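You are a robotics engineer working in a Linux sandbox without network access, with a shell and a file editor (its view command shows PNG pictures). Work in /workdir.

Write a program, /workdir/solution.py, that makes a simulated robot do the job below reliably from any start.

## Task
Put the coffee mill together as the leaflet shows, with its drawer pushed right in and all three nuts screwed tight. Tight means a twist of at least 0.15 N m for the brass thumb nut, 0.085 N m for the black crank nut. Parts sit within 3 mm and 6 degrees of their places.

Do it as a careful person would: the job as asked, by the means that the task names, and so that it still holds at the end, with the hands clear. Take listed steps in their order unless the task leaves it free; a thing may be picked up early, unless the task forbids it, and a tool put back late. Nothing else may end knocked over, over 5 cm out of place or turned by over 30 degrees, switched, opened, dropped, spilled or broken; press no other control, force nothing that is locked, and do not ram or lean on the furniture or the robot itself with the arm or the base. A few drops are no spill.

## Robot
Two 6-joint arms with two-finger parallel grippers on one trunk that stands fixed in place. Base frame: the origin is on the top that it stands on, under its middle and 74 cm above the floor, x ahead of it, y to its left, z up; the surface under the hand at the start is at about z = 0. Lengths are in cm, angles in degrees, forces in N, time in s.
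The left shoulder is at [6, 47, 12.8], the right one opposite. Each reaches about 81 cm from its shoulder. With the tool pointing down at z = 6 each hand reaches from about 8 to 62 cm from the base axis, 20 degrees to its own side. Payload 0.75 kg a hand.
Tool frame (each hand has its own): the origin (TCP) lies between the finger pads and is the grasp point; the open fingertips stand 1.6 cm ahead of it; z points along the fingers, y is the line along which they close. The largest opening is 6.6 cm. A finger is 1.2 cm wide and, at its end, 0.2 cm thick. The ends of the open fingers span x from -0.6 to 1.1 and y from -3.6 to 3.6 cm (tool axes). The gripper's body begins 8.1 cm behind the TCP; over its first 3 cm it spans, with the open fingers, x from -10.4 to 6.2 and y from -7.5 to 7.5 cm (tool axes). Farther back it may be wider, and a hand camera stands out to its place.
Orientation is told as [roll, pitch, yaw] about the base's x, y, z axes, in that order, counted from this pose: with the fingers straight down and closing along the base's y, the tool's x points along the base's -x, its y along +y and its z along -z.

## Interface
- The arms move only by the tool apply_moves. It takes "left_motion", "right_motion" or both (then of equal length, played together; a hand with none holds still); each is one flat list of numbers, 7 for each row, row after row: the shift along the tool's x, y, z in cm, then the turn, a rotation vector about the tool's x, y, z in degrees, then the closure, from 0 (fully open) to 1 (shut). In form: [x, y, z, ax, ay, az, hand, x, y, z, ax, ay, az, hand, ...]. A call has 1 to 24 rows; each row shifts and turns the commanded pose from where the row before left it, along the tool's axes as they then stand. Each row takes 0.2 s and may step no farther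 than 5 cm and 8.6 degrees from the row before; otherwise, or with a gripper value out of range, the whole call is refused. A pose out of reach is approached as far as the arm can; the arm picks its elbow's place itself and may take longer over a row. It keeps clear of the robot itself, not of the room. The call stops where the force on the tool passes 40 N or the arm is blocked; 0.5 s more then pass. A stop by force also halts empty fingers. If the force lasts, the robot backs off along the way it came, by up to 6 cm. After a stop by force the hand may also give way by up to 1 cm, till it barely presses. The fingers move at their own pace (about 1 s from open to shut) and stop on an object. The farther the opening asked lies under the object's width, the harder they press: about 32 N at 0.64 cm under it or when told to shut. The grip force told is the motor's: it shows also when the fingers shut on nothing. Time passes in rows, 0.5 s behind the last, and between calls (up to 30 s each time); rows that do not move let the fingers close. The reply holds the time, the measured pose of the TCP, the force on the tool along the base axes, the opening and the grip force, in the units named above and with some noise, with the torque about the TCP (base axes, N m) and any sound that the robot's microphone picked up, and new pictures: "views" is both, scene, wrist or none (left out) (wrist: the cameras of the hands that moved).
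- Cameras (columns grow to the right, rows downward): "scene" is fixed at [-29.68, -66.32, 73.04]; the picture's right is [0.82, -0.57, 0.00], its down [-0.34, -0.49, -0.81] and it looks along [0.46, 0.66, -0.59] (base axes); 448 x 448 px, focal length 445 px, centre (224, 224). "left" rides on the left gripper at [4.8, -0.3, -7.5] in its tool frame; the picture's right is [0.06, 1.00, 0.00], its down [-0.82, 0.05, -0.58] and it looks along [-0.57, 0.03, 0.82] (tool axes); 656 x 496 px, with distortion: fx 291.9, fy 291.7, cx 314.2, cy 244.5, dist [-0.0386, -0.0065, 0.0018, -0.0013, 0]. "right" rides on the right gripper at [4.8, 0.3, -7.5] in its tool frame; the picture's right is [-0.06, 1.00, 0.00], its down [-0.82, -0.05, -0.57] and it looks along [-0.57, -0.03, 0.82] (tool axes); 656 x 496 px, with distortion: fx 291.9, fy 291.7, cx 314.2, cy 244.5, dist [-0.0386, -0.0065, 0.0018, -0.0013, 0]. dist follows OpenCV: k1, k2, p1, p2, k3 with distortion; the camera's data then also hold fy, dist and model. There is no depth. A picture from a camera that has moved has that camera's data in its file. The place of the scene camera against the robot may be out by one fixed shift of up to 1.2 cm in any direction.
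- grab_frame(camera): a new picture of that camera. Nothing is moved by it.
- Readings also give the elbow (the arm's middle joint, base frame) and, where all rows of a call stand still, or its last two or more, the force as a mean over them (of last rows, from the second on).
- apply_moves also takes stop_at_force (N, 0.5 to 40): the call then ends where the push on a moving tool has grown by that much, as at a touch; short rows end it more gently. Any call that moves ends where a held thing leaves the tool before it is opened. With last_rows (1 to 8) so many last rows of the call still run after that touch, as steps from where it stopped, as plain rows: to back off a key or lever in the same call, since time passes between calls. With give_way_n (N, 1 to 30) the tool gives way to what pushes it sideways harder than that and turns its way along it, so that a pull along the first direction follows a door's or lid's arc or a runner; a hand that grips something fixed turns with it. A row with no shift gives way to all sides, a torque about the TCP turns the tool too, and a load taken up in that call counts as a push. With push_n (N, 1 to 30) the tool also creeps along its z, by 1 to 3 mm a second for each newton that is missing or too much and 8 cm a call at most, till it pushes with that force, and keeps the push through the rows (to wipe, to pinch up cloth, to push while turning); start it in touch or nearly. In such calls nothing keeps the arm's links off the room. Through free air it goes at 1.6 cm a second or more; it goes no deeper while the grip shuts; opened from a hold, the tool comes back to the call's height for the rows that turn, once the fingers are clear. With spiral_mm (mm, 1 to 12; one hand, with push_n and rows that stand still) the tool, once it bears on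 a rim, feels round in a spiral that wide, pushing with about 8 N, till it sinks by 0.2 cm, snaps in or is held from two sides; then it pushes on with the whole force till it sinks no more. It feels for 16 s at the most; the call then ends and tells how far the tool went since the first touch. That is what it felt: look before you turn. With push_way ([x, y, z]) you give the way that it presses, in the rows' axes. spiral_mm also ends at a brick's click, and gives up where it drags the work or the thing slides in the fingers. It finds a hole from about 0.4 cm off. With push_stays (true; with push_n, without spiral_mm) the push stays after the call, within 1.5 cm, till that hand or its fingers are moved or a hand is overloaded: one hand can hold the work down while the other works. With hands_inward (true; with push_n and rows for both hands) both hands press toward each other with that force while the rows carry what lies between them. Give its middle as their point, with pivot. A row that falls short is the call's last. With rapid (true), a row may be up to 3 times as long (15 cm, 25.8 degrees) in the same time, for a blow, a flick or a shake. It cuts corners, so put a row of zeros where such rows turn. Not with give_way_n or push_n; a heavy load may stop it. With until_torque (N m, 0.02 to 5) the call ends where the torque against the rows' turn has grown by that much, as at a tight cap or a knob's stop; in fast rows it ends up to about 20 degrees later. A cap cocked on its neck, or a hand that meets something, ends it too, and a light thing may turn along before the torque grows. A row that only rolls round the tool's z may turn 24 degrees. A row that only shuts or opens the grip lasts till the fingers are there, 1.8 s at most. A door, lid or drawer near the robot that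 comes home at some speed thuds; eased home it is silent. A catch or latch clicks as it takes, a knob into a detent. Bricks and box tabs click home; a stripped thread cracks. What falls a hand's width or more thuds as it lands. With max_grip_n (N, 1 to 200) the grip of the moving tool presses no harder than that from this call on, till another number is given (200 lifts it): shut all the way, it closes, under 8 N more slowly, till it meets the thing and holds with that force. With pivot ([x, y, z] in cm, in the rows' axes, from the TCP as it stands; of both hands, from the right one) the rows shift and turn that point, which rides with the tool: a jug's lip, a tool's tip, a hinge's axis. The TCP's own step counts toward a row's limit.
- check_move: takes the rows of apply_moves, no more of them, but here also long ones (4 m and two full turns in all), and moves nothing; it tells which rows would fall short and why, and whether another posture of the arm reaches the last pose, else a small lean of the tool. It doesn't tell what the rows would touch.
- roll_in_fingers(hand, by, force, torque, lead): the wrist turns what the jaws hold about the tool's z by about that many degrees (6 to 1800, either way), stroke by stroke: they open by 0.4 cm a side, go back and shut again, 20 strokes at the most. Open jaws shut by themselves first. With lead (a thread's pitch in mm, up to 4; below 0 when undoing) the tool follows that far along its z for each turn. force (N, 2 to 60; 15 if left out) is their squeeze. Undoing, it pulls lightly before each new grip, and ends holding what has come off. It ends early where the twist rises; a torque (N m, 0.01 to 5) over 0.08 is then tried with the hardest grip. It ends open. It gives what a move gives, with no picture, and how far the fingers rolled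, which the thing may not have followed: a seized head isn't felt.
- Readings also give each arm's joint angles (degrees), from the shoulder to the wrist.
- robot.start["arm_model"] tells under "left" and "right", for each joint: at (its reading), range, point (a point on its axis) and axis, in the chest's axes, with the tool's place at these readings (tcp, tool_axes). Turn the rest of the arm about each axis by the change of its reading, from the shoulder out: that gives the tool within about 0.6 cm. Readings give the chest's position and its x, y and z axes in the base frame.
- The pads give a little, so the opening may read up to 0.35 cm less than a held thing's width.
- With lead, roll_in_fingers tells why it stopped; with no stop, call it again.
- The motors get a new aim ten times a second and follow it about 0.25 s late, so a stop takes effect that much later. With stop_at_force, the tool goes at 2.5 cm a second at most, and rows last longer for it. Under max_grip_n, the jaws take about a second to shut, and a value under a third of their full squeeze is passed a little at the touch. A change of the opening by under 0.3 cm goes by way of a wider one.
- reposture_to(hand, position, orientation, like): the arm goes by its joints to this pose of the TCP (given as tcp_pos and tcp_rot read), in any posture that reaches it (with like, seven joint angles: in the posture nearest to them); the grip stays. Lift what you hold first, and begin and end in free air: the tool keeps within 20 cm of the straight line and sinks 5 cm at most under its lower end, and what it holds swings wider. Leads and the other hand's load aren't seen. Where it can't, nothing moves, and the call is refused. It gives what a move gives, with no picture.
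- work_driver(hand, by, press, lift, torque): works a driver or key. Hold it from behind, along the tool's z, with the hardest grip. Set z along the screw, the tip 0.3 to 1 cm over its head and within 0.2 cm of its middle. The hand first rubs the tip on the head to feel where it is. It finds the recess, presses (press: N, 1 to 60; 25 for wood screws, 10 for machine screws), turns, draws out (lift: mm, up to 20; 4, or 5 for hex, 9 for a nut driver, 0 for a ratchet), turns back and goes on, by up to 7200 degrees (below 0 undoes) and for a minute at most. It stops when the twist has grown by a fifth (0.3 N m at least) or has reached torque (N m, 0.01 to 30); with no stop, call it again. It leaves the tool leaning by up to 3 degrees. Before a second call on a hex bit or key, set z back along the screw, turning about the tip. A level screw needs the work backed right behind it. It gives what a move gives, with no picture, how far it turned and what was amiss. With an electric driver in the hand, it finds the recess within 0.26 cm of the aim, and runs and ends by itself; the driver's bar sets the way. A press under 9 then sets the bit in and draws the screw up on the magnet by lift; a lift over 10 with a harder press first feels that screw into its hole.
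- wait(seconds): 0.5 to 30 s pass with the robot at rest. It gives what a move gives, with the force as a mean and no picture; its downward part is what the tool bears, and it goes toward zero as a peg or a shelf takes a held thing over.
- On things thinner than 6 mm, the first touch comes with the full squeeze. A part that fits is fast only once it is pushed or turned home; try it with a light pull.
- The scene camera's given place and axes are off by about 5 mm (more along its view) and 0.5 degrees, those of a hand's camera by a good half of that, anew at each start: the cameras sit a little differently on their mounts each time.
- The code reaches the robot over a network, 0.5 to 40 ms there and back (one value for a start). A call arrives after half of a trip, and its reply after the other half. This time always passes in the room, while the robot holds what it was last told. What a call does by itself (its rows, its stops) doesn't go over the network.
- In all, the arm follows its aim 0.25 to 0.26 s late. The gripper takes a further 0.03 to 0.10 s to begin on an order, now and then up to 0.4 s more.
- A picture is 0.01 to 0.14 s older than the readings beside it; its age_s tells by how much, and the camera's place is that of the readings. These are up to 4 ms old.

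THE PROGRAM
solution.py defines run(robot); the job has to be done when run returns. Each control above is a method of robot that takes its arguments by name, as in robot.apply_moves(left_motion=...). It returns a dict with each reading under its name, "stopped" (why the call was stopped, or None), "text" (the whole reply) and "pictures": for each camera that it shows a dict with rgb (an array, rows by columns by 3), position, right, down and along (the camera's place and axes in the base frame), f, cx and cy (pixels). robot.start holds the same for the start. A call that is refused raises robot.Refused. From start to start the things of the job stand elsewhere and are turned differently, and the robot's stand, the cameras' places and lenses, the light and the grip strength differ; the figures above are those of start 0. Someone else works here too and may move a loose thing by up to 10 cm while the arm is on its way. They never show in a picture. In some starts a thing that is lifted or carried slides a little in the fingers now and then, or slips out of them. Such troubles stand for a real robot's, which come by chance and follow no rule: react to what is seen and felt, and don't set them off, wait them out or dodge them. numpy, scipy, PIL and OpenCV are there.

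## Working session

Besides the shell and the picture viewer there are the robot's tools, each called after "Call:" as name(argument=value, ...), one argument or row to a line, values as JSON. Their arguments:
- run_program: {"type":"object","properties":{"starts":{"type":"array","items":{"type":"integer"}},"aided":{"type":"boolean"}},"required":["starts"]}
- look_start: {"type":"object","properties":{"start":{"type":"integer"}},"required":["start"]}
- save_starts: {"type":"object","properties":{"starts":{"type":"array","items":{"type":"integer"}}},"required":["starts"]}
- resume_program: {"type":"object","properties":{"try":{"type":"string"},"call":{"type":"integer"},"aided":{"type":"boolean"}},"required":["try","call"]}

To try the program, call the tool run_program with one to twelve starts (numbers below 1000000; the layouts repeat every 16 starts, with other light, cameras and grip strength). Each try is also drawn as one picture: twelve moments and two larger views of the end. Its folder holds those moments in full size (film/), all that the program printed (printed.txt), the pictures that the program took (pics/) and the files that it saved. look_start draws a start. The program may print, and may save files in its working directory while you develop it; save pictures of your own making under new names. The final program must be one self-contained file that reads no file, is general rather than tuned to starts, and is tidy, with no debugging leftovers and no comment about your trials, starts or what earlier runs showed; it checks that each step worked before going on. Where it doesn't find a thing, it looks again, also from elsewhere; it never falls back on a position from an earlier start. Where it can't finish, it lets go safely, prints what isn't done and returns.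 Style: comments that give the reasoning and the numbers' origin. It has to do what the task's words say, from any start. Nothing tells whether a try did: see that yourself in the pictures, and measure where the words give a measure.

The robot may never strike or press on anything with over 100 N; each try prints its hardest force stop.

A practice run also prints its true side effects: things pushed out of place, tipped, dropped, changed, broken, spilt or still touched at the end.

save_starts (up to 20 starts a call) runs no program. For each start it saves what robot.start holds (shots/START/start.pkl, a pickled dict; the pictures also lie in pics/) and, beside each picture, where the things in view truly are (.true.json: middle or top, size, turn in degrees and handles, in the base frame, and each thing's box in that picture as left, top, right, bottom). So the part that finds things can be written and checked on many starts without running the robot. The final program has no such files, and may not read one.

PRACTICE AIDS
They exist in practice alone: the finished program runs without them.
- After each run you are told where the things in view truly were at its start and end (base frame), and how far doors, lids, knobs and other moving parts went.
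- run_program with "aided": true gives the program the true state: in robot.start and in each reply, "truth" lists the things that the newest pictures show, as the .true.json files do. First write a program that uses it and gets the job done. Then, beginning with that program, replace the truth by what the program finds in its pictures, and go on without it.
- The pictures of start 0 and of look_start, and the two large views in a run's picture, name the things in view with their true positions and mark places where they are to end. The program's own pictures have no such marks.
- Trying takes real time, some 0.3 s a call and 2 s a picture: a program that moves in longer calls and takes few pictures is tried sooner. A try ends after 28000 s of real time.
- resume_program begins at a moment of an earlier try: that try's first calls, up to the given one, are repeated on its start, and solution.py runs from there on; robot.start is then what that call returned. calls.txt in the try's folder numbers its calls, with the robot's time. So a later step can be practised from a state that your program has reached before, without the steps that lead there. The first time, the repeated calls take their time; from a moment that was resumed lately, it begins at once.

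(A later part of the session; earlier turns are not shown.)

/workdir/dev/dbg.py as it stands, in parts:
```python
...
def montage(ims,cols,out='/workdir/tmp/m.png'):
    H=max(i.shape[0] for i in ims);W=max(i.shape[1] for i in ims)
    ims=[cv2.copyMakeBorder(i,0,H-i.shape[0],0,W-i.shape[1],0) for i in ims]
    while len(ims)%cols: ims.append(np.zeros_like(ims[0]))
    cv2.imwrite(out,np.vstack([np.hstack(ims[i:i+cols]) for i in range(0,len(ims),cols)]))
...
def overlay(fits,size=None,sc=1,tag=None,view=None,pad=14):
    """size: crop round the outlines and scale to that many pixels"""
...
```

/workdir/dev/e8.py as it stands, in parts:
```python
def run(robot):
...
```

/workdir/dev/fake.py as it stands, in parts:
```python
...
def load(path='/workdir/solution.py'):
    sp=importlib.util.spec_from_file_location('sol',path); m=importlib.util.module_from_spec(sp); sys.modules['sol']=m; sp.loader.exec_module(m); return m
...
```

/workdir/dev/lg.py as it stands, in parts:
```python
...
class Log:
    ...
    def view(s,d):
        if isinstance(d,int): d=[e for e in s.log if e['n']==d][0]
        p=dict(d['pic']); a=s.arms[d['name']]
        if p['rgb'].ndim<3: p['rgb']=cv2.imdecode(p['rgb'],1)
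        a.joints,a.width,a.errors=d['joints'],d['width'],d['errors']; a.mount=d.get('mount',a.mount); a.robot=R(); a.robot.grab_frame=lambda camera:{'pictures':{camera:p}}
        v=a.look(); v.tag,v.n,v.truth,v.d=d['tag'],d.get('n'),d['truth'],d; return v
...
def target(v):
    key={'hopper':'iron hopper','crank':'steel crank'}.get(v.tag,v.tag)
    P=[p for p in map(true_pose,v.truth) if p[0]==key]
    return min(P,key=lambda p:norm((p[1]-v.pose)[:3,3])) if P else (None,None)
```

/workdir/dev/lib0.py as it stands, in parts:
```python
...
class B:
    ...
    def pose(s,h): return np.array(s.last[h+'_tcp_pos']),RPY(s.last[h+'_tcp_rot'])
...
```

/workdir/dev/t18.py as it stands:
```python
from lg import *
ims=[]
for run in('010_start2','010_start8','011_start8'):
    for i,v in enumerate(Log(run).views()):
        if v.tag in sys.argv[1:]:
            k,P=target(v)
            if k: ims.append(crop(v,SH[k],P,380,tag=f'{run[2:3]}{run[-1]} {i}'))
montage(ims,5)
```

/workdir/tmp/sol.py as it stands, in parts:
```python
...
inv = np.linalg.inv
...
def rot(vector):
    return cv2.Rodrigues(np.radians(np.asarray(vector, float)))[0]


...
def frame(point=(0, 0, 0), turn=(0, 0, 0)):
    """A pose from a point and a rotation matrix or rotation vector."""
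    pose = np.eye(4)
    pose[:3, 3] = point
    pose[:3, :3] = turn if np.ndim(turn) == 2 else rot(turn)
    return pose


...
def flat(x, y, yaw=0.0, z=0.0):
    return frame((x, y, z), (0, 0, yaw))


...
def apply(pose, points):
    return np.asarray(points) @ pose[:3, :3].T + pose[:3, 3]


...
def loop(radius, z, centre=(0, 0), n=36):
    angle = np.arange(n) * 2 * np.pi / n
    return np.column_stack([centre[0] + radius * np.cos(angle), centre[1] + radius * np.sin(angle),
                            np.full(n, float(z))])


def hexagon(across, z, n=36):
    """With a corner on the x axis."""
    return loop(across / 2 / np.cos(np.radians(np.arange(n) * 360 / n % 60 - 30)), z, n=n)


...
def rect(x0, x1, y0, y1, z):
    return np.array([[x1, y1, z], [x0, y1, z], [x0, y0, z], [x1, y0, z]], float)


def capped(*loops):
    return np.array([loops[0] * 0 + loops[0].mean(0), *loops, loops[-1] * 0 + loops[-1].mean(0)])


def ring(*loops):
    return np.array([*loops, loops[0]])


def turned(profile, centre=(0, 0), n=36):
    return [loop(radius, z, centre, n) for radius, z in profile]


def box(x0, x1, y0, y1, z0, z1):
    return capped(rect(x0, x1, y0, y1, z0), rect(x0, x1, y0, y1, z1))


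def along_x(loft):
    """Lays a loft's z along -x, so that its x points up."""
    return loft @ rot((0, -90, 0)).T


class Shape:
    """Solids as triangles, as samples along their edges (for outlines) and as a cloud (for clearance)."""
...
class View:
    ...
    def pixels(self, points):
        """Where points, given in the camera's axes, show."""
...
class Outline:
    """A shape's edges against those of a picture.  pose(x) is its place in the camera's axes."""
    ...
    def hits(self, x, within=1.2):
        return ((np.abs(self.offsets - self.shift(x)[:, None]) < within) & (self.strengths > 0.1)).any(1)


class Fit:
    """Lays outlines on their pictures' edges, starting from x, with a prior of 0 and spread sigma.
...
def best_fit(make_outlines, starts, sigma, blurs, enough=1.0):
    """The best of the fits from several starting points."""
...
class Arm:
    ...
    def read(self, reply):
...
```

View /workdir/tmp/m.png

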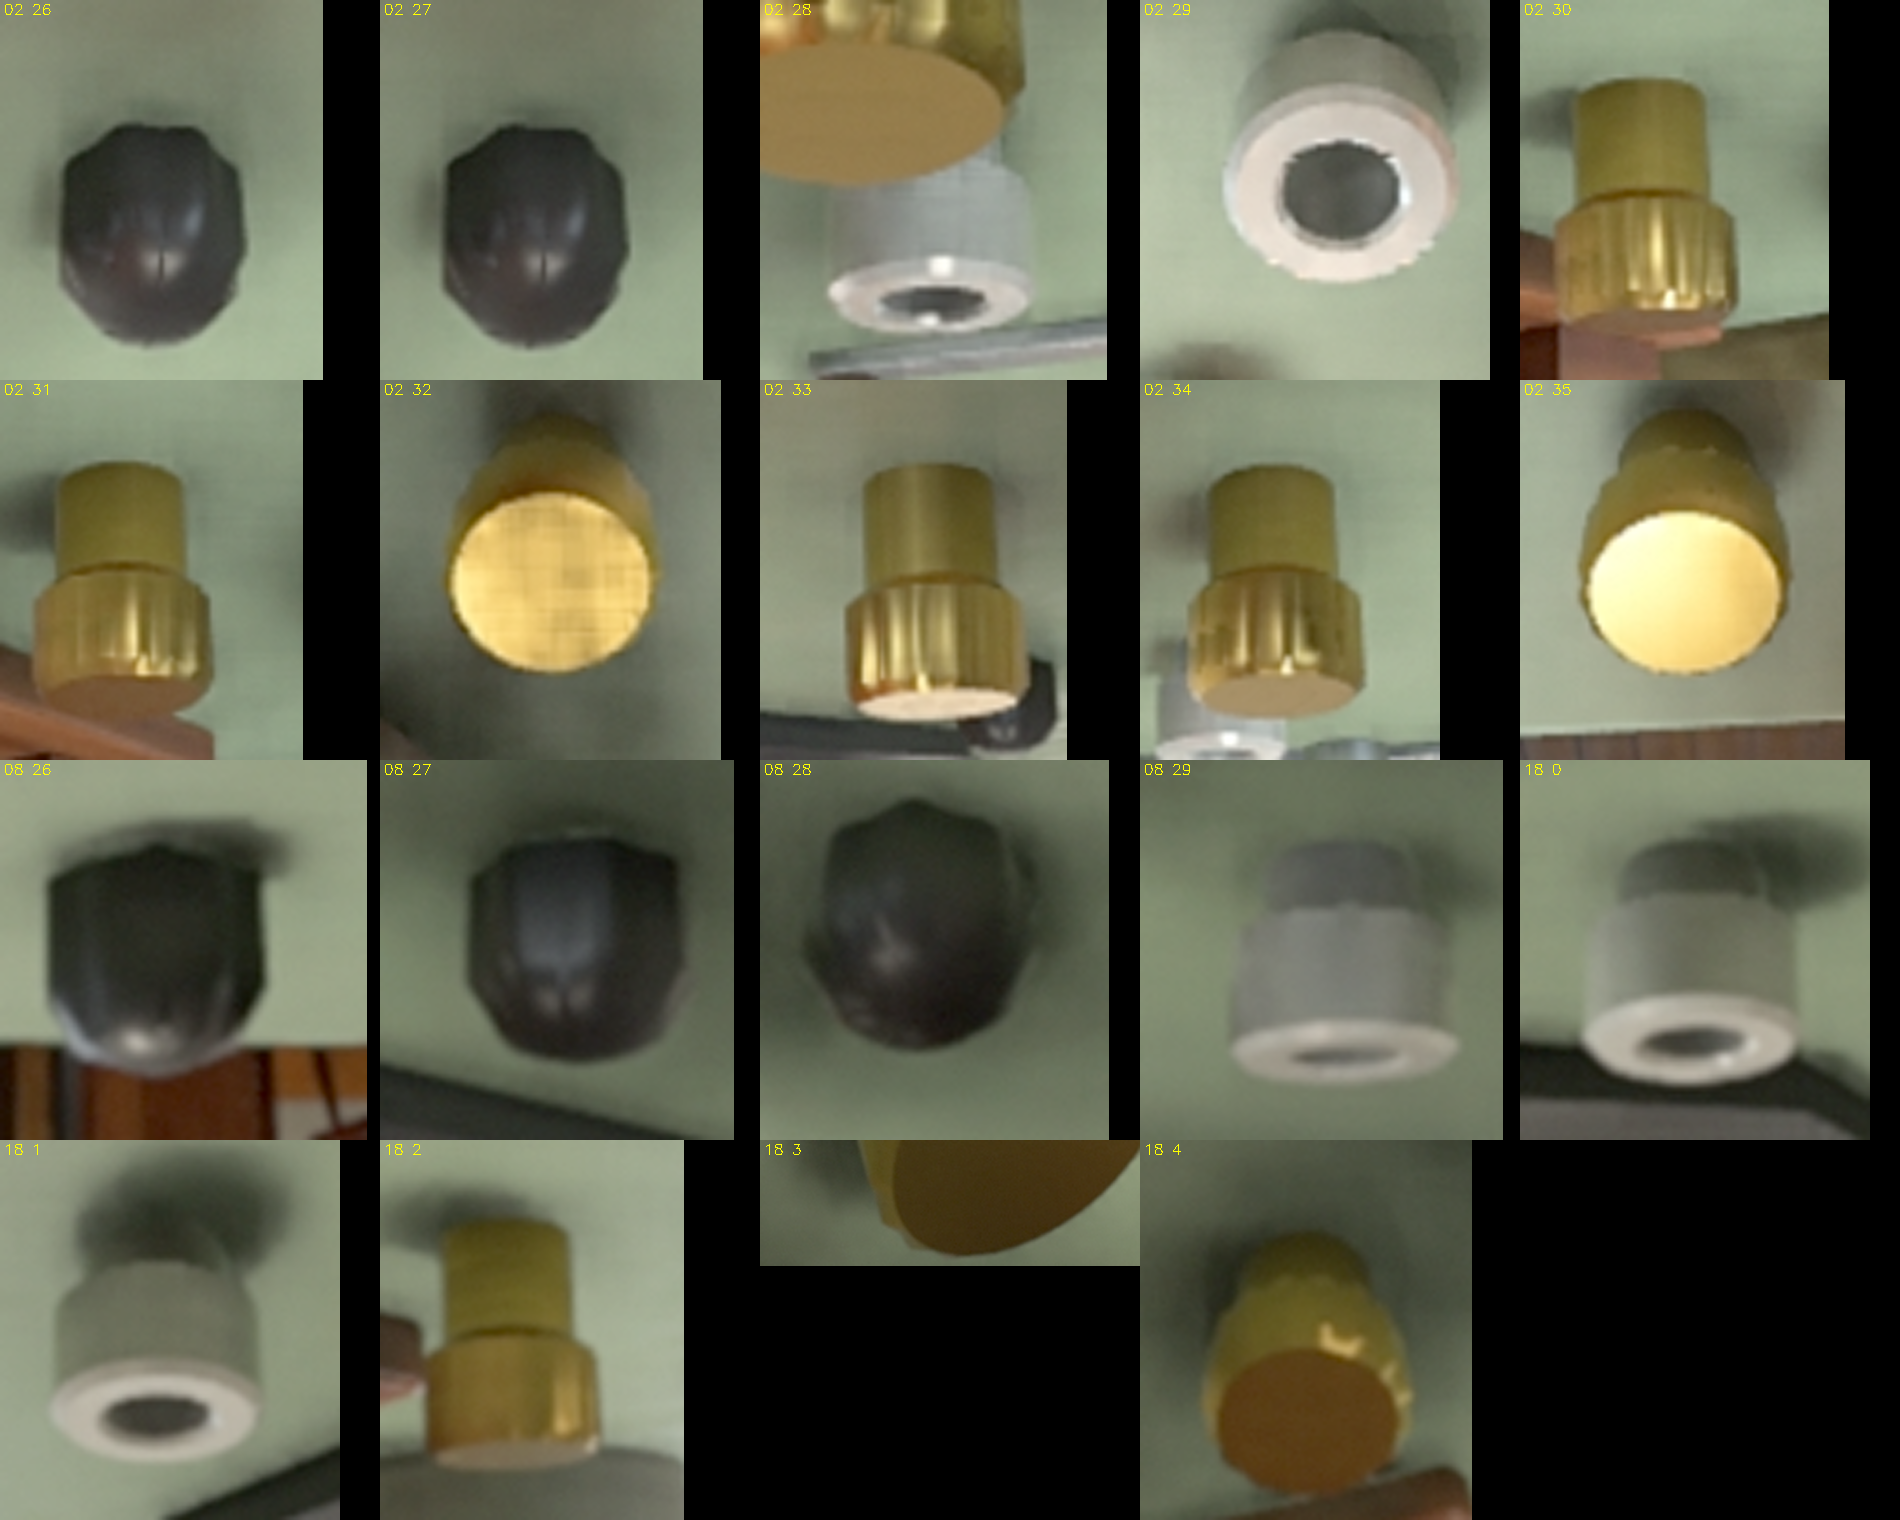

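```bash
cd /workdir; sed -i 's/P,380,/P,320,/' dev/t18.py; python dev/t18.py cover crank collar 'ring burr' spindle hopper drawer
```

```text
(no output)
```

View /workdir/tmp/m.png

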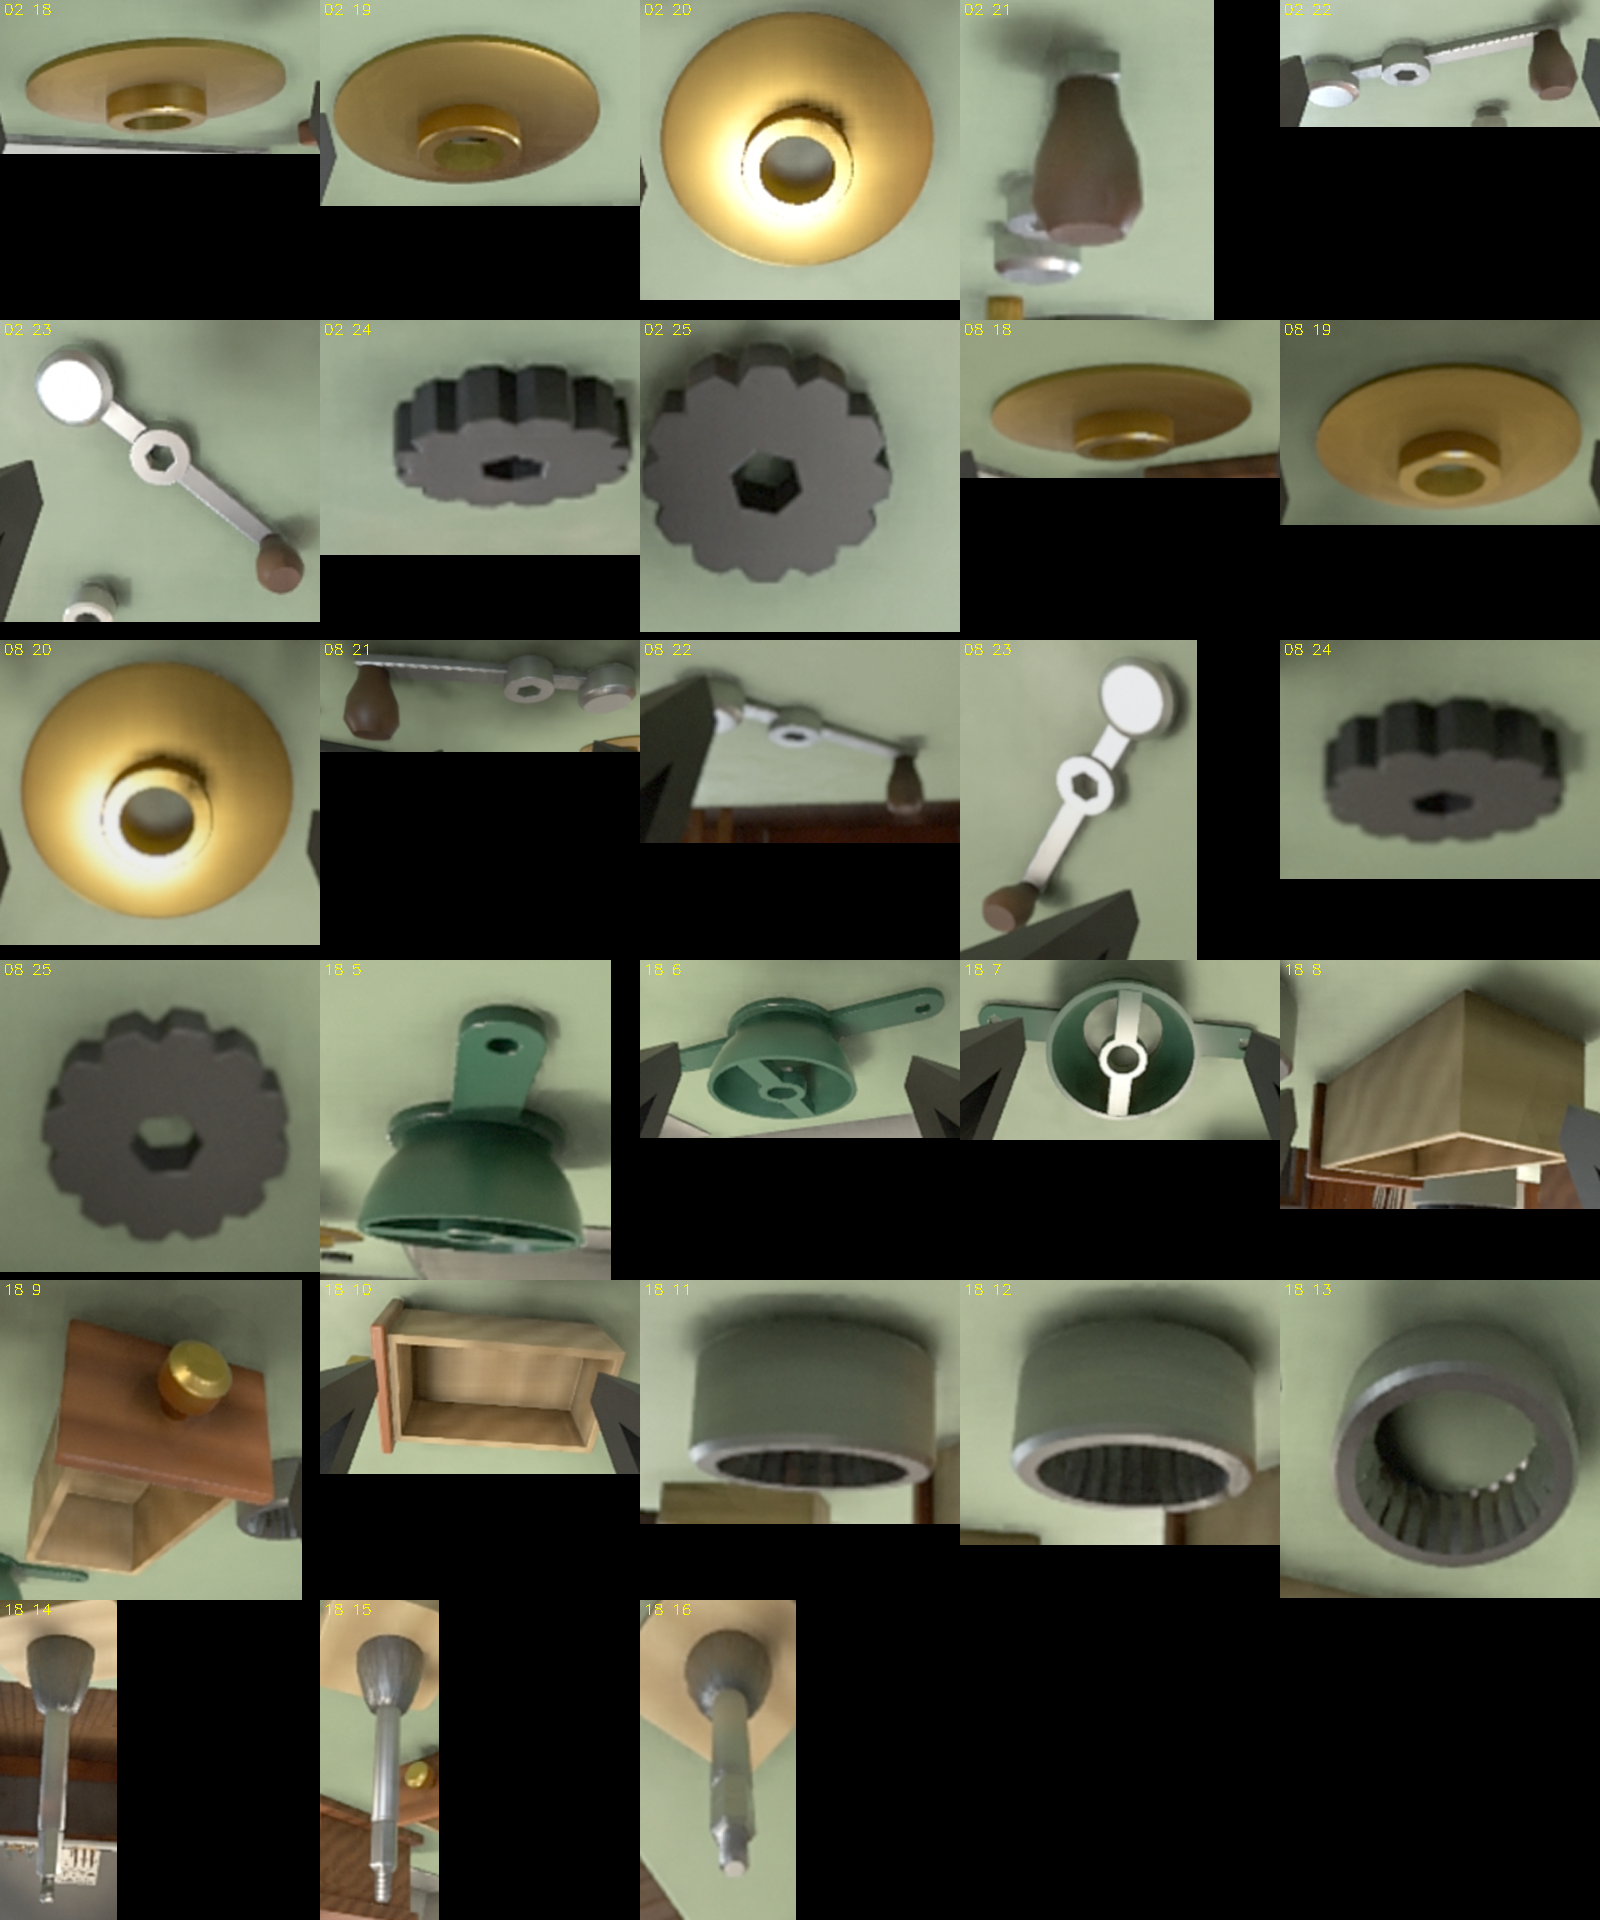

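```bash
cd /workdir; python - <<'E'
import pickle
D=pickle.load(open('runs/011_start8/log.pkl','rb')); T={}
for d in D['log']:
    for t in d['truth']: T[t['name']]=t
D=pickle.load(open('runs/010_start8/log.pkl','rb'))
for d in D['log']:
    for t in d['truth']: T[t['name']]=t
for t in T.values(): print({k:v for k,v in t.items() if k not in('box',)})
E
cat > dev/dims.py <<'E'
from lg import *
class DimOutline(Outline):
    def __init__(s,view,make,n,pose,others=(),keep=None,pitch=.08): super().__init__(view,None,pose,others,keep=keep); s.make,s.n,s.pitch=make,n,pitch
    def search(s,x,reach): s.shape=shape_of(s.make,tuple(x[:s.n]),s.pitch); super().search(x,reach)
    def shift(s,x):
        C=corners_of(s.make,tuple(x[:s.n])); sh=s.shape; i=s.index; P=C[sh.ends[0][i]]*(1-sh.share[i])+C[sh.ends[1][i]]*sh.share[i]
        return ((s.view.pixels(apply(s.pose(x),P))-s.at)*s.across).sum(1)
import functools
@functools.lru_cache(4)
def shape_of(make,p,pitch): return Shape(*make(np.array(p)),pitch=pitch)
@functools.lru_cache(64)
def corners_of(make,p): return np.concatenate([l.reshape(-1,3) for l in make(np.array(p))])
def dimfit(f,p0,VP,sd=.3,pitch=.08,size=380,keep=None,blurs=(4,3,2,1.5,1,.8,.8),yawsd=1.):
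    """VP: (view,true pose)"""
    p0=np.array(p0,float); n=len(p0); make=lambda d:f(p0+d); sh=shape_of(make,(0.,)*n,pitch); X=[]
    P=lambda v,T,x:inv(v.pose@frame(turn=x[3:6]))@frame(x[:3])@T@flat(0,0,x[6])
    sg=[.5,.5,.12,.3,.3,.5,yawsd]
    for v,T in VP:
        X.append(best_fit(lambda:[Outline(v,sh,lambda x:P(v,T,x),keep=keep)],[np.r_[a,b,np.zeros(5)] for a,b in((0,0),(.4,0),(-.4,0),(0,.4),(0,-.4))],sg,(8,6,4,3,2,1.5)).x)
    O=[DimOutline(v,make,n,lambda x,v=v,T=T,o=n+7*k:P(v,T,x[o:o+7]),keep=keep,pitch=pitch) for k,(v,T) in enumerate(VP)]
    fit=Fit(O,np.r_[np.zeros(n),np.ravel(X)],np.r_[np.ones(n)*sd,sg*len(VP)],blurs)
    print(f.__name__,(p0+fit.x[:n]).round(2).tolist()); print('   sd',np.sqrt(np.diag(fit.cov))[:n].round(2).tolist(),'hit',np.array([o.hits(fit.x).mean() for o in O])); print('   shift',fit.x[n:].reshape(-1,7)[:,[0,1,2,6]].T.round(2).tolist())
    return [overlay([fit],size,view=v) for v,_ in VP]
def gather(tag,skip=()):
    out=[]
    for run in('010_start2','010_start8','011_start8'):
        L=Log(run)
        for i,d in enumerate(L.log):
            if d['tag']==tag and f'{run[2:3]}{run[-1]} {i}' not in skip:
                v=L.view(d); k,P=target(v)
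                if k: out.append((v,P))
    return out
def spun(l,deg): return l@rot((0,0,deg)).T
def tnut(p):
    rs,zs,r,c,zs2,c2=p; return [capped(*turned([(rs,0),(rs,zs),(r,zs2),(r,2.65-c),(r-c2,2.65)]))]
def bush(p):
    rs,zs,ri,c,c0=p; return [ring(*turned([(ri,0),(rs-c0,0),(rs,c0),(rs,zs),(1.1,zs),(1.1,2-c),(1.1-c,2),(ri,2)]))]
def cnut(p):
    r,z,r2,r3,z2=p; return [capped(*turned([(r,0),(r,z),(r2,z2),(r3,1.95),(.1,2)]))]
def cover(p):
    t,ro,ri,z,c=p; return [ring(*turned([(ri,0),(4.3,0),(4.3,t),(ro,z),(ro,1.2-c),(ro-c,1.2),(ri,1.2)],n=48))]
def collar(p):
    af,r,nd,ph,w,hp=p; a=np.radians((np.arange(12)[:,None]*30+np.array([-w*10,0,w*10])+ph*10).ravel()); rr=np.tile([r,r-nd,r],12); o=lambda z:np.column_stack([rr*np.cos(a),rr*np.sin(a),np.full(36,z)])
    return [ring(spun(hexagon(af,0),hp*10),o(0),o(.9),spun(hexagon(af,.9),hp*10))]
def crank(p):
    af,rh,zh,w,za,xw,rw,zw,xk,rk,rk0,zk,rk2,hp,xe,top=p
    return [ring(spun(hexagon(af,0),hp*10),loop(rh,0),loop(rh,zh),spun(hexagon(af,zh),hp*10)),box(rh-.2,xe,-w,w,0,za),box(-xw,-rh+.2,-w,w,0,za),capped(*turned([(rw,0),(rw,zw-.15),(rw-.15,zw)],(-xw,0))),capped(*turned([(rk0,za),(rk0+.08,1),(rk,zk),(rk2,top)],(xk,0),24))]
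def burr(p):
    c,ri,rb,c2=p; return [ring(*turned([(rb,0),(2.4-c2,0),(2.4,c2),(2.4,2.2-c),(2.4-c,2.2),(ri,2.2)]))]
def spindle(p):
    z0,r0,r1,z1,rs,zh,af,zt,rt,rm,zm,hp=p
    return [capped(*turned([(r0,z0),(rm,zm),(r1,z1),(rs,z1),(rs,zh)]),spun(hexagon(af,zh),hp*10),spun(hexagon(af,zt),hp*10),*turned([(rt,zt),(rt,11.85)]))]
def drawer(p):
    w,l,h,t,tf,zf,rk,xk,zk,tb,rn=p
    return [capped(rect(0,l,-w,w,0),rect(0,l,-w,w,h),rect(tb,l-t,-w+t,w-t,h),rect(tb,l-t,-w+t,w-t,.4)),box(-tf,0,-3.3,3.3,0,zf),along_x(capped(*turned([(rn,tf),(rn,xk),(rk,xk+.25),(rk,12.85-l),(rk-.15,13-l)],(zk,0),24)))]
def hopper(p):
    rf,tf,rb,rm,ri,w,te,rh,bw,ro,rr,rt,rq,rq2=p
    E=[box(3,7.5,-w,w,0,te-.002),ring(*turned([(rh,0),(w,0),(w,te),(rh,te)],(7.92,0),24)),box(-bw,bw,1.05,3.9,3.5,3.998)]
    return [ring(*turned([(rt,0),(rf,0),(rf,tf),(rb,tf),(rq,1.3),(rm,2.2),(rq2,3.1),(4.2,4),(ri,4),(3.4,2.2),(rt,.4)])),ring(*turned([(rr,2.8),(ro,2.8),(ro,4),(rr,4)])),*E,*(l*[-1,-1,1] for l in E)]
J={'tnut':(tnut,[.78,1.3,1.05,.15,1.4,.13],'thumb nut',('18 3',)),'bush':(bush,[.8,.8,.55,.1,.05],'bush',('02 28',)),'cnut':(cnut,[1.08,1.3,.85,.45,1.7],'crank nut',()),
'cover':(cover,[.15,1.64,1.15,.4,.1],'cover',()),'collar':(collar,[.9,1.8,.25,0,.8,0],'collar',()),
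'crank':(crank,[.9,1.13,.7,.43,.4,3.6,1.3,1.2,6.6,1,.55,2.3,.6,0,6.7,3.1],'crank',('02 21',)),'burr':(burr,[.14,1.9,1.7,.14],'ring burr',()),
'spindle':(spindle,[1.1,1.55,.8,3.5,.5,9,.87,10.7,.3,1.3,2.3,0],'spindle',()),'drawer':(drawer,[2.78,10.44,4.32,.38,.5,4.7,.75,1.4,2.2,.38,.35],'drawer',()),
'hopper':(hopper,[3.38,.4,2.8,3.65,3.9,1.1,.41,.39,.6,1.3,.86,2.49,3.3,4],'hopper',())}
if __name__=='__main__':
    ims=[]
    for k in sys.argv[1:]:
        f,p0,tag,skip=J[k]; ims+=dimfit(f,p0,gather(tag,skip),size=300,yawsd=1.5)[-4:]
    montage(ims,6)
E
python dev/dims.py tnut bush cnut cover burr
```

```text
{'name': 'small grounds drawer', 'centre': [16.1, 16.0, 2.4], 'size': [6.6, 13.0, 4.7], 'yaw': -90.0, 'tilt': 0, 'foot_top_z': [0.0, 4.7]}
{'name': 'steel burr spindle', 'centre': [0.8, 21.7, 6.6], 'size': [3.1, 3.1, 11.8], 'yaw': -63.0, 'tilt': 0, 'foot_top_z': [0.7, 12.6]}
{'name': 'grey ring burr', 'centre': [17.8, 24.5, 1.1], 'size': [4.8, 4.8, 2.2], 'yaw': -104.0, 'tilt': 0, 'foot_top_z': [0.0, 2.2]}
{'name': 'green iron hopper', 'centre': [37.3, 10.6, 2.0], 'size': [18.0, 8.4, 4.0], 'yaw': -91.0, 'tilt': 0, 'foot_top_z': [0.0, 4.0]}
{'name': 'white bearing bush', 'centre': [17.7, -37.2, 1.0], 'size': [2.2, 2.2, 2.0], 'yaw': -106.0, 'tilt': 0, 'foot_top_z': [0.0, 2.0]}
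{'name': 'brass hopper cover', 'centre': [24.6, -18.0, 0.6], 'size': [8.6, 8.6, 1.2], 'yaw': -98.0, 'tilt': 0, 'foot_top_z': [0.0, 1.2]}
{'name': 'black notched collar', 'centre': [23.7, -33.0, 0.5], 'size': [3.6, 3.6, 0.9], 'yaw': -58.0, 'tilt': 0, 'foot_top_z': [0.0, 0.9]}
{'name': 'balanced steel crank', 'centre': [6.1, -20.2, 1.6], 'size': [12.2, 2.6, 3.1], 'yaw': -133.0, 'tilt': 0, 'foot_top_z': [0.0, 3.1]}
{'name': 'brass thumb nut', 'centre': [3.1, -10.9, 1.3], 'size': [2.1, 2.1, 2.6], 'yaw': -117.0, 'tilt': 0, 'foot_top_z': [0.0, 2.7]}
{'name': 'black crank nut', 'centre': [1.3, -31.0, 1.0], 'size': [2.3, 2.3, 2.0], 'yaw': -59.0, 'tilt': 0, 'foot_top_z': [0.0, 2.0]}
{'name': 'leaflet', 'centre': [41.9, -26.6, 13.3], 'size': [42.0, 19.3, 26.5], 'yaw': -90.0, 'tilt': 0, 'foot_top_z': [0.0, 26.5]}
{'name': 'beech spindle block', 'centre': [0.8, 21.7, 0.9], 'size': [6.4, 6.4, 1.8], 'yaw': -63.0, 'tilt': 0, 'foot_top_z': [0.0, 1.8]}
{'name': 'cherry mill case', 'centre': [18.5, -3.0, 5.9], 'size': [15.0, 15.0, 11.7], 'yaw': -90.0, 'tilt': 0, 'foot_top_z': [0.0, 11.7]}
tnut [0.8, 1.32, 0.9, -0.06, 1.35, 0.1]
   sd [0.01, 0.01, 0.01, 0.02, 0.02, 0.16] hit [0.91 0.81 0.74 0.96 0.88 0.72 0.81 0.8 ]
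   shift [[0.52, 0.52, 0.41, 0.53, 0.63, 0.48, -0.07, 0.14], [0.17, 0.12, 0.01, -0.25, -0.08, -0.01, 0.48, 0.33], [0.01, -0.0, 0.13, -0.02, -0.02, 0.02, -0.05, 0.02], [-0.01, -0.02, -0.01, -0.1, 0.01, 0.01, 0.02, -0.01]]
bush [0.73, 0.79, 0.56, 0.11, -0.02]
   sd [0.02, 0.01, 0.01, 0.01, 0.02] hit [0.9  0.71 0.82 0.83]
   shift [[0.48, 0.08, 0.03, -0.04], [0.02, 0.21, 0.21, 0.18], [-0.01, 0.07, 0.06, 0.06], [-0.03, 0.02, 0.08, 0.05]]
cnut [1.12, 0.93, 0.81, 0.09, 1.65]
   sd [0.01, 0.04, 0.01, 0.04, 0.01] hit [0.73 0.72 0.81 0.84 0.55]
   shift [[0.74, 0.73, -0.23, 0.15, -0.13], [0.01, 0.03, 0.27, 0.09, 0.34], [-0.05, -0.02, 0.06, 0.04, 0.04], [0.01, 0.07, 0.2, -0.17, 0.01]]
cover [0.24, 1.71, 1.14, 0.32, 0.09]
   sd [0.0, 0.0, 0.0, 0.01, 0.01] hit [0.86 0.94 0.78 0.86 0.9  0.78]
   shift [[0.54, 0.47, 0.57, 0.12, 0.11, 0.21], [0.1, 0.11, 0.09, 0.43, 0.26, 0.16], [0.05, 0.04, 0.05, 0.15, 0.16, 0.11], [-0.18, -0.08, -0.19, 0.18, 0.05, 0.19]]
burr [0.15, 1.88, 1.89, 0.13]
   sd [0.0, 0.01, 0.02, 0.01] hit [0.84 0.89 0.83]
   shift [[0.17, 0.23, 0.27], [-0.13, -0.09, -0.02], [0.09, 0.0, 0.03], [0.03, -0.02, -0.26]]
```

View /workdir/tmp/m.png

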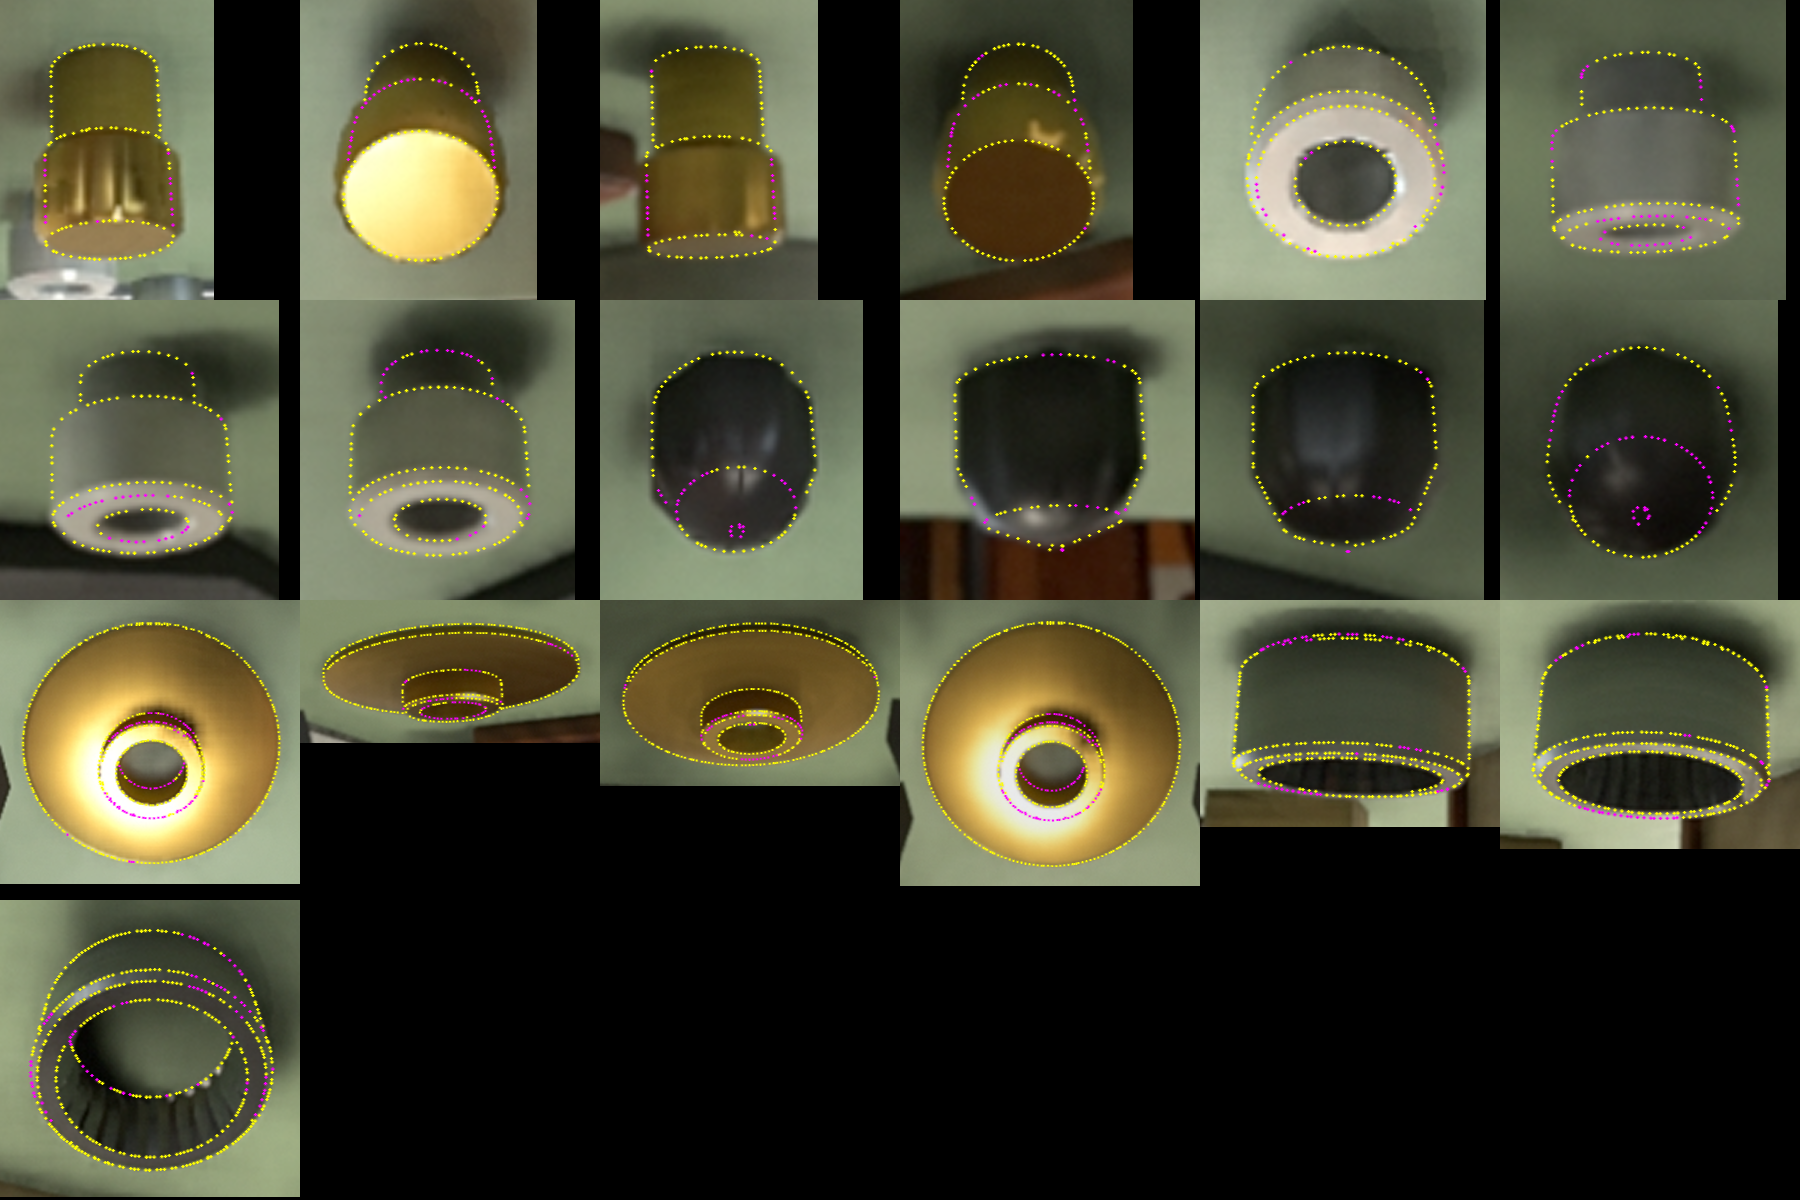

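```bash
cd /workdir; python - <<'E'
s=open('dev/dims.py').read()
s=s.replace("rs,zs,r,c,zs2,c2=p; return [capped(*turned([(rs,0),(rs,zs),(r,zs2),(r,2.65-c),(r-c2,2.65)]))]","rs,zs,c,zs2,rt=p; r=1.03; return [capped(*turned([(rs,0),(rs,zs),(r,zs2),(r,2.65-c),(rt,2.65)]))]").replace("[.78,1.3,1.05,.15,1.4,.13]","[.8,1.3,.15,1.5,.9]")
s=s.replace("[-4:]","[-3:]").replace("size=300","size=420").replace("montage(ims,6)","montage(ims,4)")
open('dev/dims.py','w').write(s)
E
python dev/dims.py tnut collar crank spindle drawer hopper
```

```text
tnut [0.79, 1.29, 0.09, 1.52, 0.87]
   sd [0.01, 0.01, 0.01, 0.01, 0.06] hit [0.86 0.78 0.75 0.83 0.85 0.85 0.85 0.74]
   shift [[0.38, 0.35, 0.32, 0.3, 0.37, 0.46, 0.12, 0.13], [-0.05, -0.12, 0.01, -0.02, -0.13, -0.02, 0.27, 0.33], [0.08, 0.11, -0.09, 0.1, 0.07, -0.03, 0.05, -0.0], [0.05, -0.03, 0.04, -0.05, -0.06, 0.07, 0.05, 0.05]]
collar [0.99, 1.94, 0.24, 0.02, 0.82, -0.17]
   sd [0.02, 0.01, 0.01, 0.08, 0.02, 0.19] hit [0.94 0.86 0.84 0.86]
   shift [[0.48, 0.44, -0.01, 0.12], [-0.24, 0.31, -0.3, 0.04], [-0.08, -0.19, -0.0, -0.12], [0.53, 0.39, -0.89, -0.42]]
crank [0.97, 1.09, 0.95, 0.43, 0.45, 3.81, 1.18, 1.32, 6.24, 0.97, 0.52, 2.02, 0.65, -0.02, 6.8, 3.07]
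   sd [0.02, 0.01, 0.01, 0.0, 0.01, 0.02, 0.01, 0.01, 0.03, 0.01, 0.01, 0.03, 0.01, 0.19, 0.04, 0.02] hit [0.82 0.62 0.75 0.81 0.71]
   shift [[0.49, 0.4, -0.18, -0.14, -0.11], [-0.2, -0.22, 0.12, -0.13, -0.0], [0.08, 0.0, 0.05, -0.03, -0.09], [0.92, 0.58, 0.28, -1.01, -0.31]]
spindle [1.05, 1.54, 0.48, 3.72, 0.53, 8.87, 0.95, 10.7, 0.19, 1.3, 2.39, 0.38]
   sd [0.11, 0.02, 0.04, 0.09, 0.01, 0.04, 0.02, 0.03, 0.01, 0.03, 0.12, 0.22] hit [0.84 0.78 0.8 ]
   shift [[0.16, 0.55, 0.36], [0.03, -0.04, 0.0], [0.06, 0.08, -0.03], [-0.06, 0.44, 0.36]]
drawer [2.68, 10.65, 4.17, 0.06, 0.44, 4.92, 0.89, 1.17, 2.54, 0.41, 0.48]
   sd [0.01, 0.02, 0.01, 0.01, 0.01, 0.02, 0.01, 0.03, 0.03, 0.01, 0.06] hit [0.88 0.85 0.86]
   shift [[-0.08, 0.22, 0.09], [-0.08, 0.06, -0.04], [0.18, -0.05, -0.3], [-0.15, -1.13, -0.79]]
hopper [3.33, 0.51, 2.91, 3.71, 3.88, 1.09, 0.44, 0.38, 0.58, 0.88, 0.88, 2.48, 3.2, 4.02]
   sd [0.01, 0.01, 0.02, 0.02, 0.01, 0.01, 0.01, 0.02, 0.01, 0.02, 0.02, 0.02, 0.03, 0.02] hit [0.8  0.83 0.78]
   shift [[0.14, 0.35, 0.33], [-0.27, 0.04, 0.0], [0.03, -0.01, -0.0], [-1.22, -0.95, -1.27]]
```

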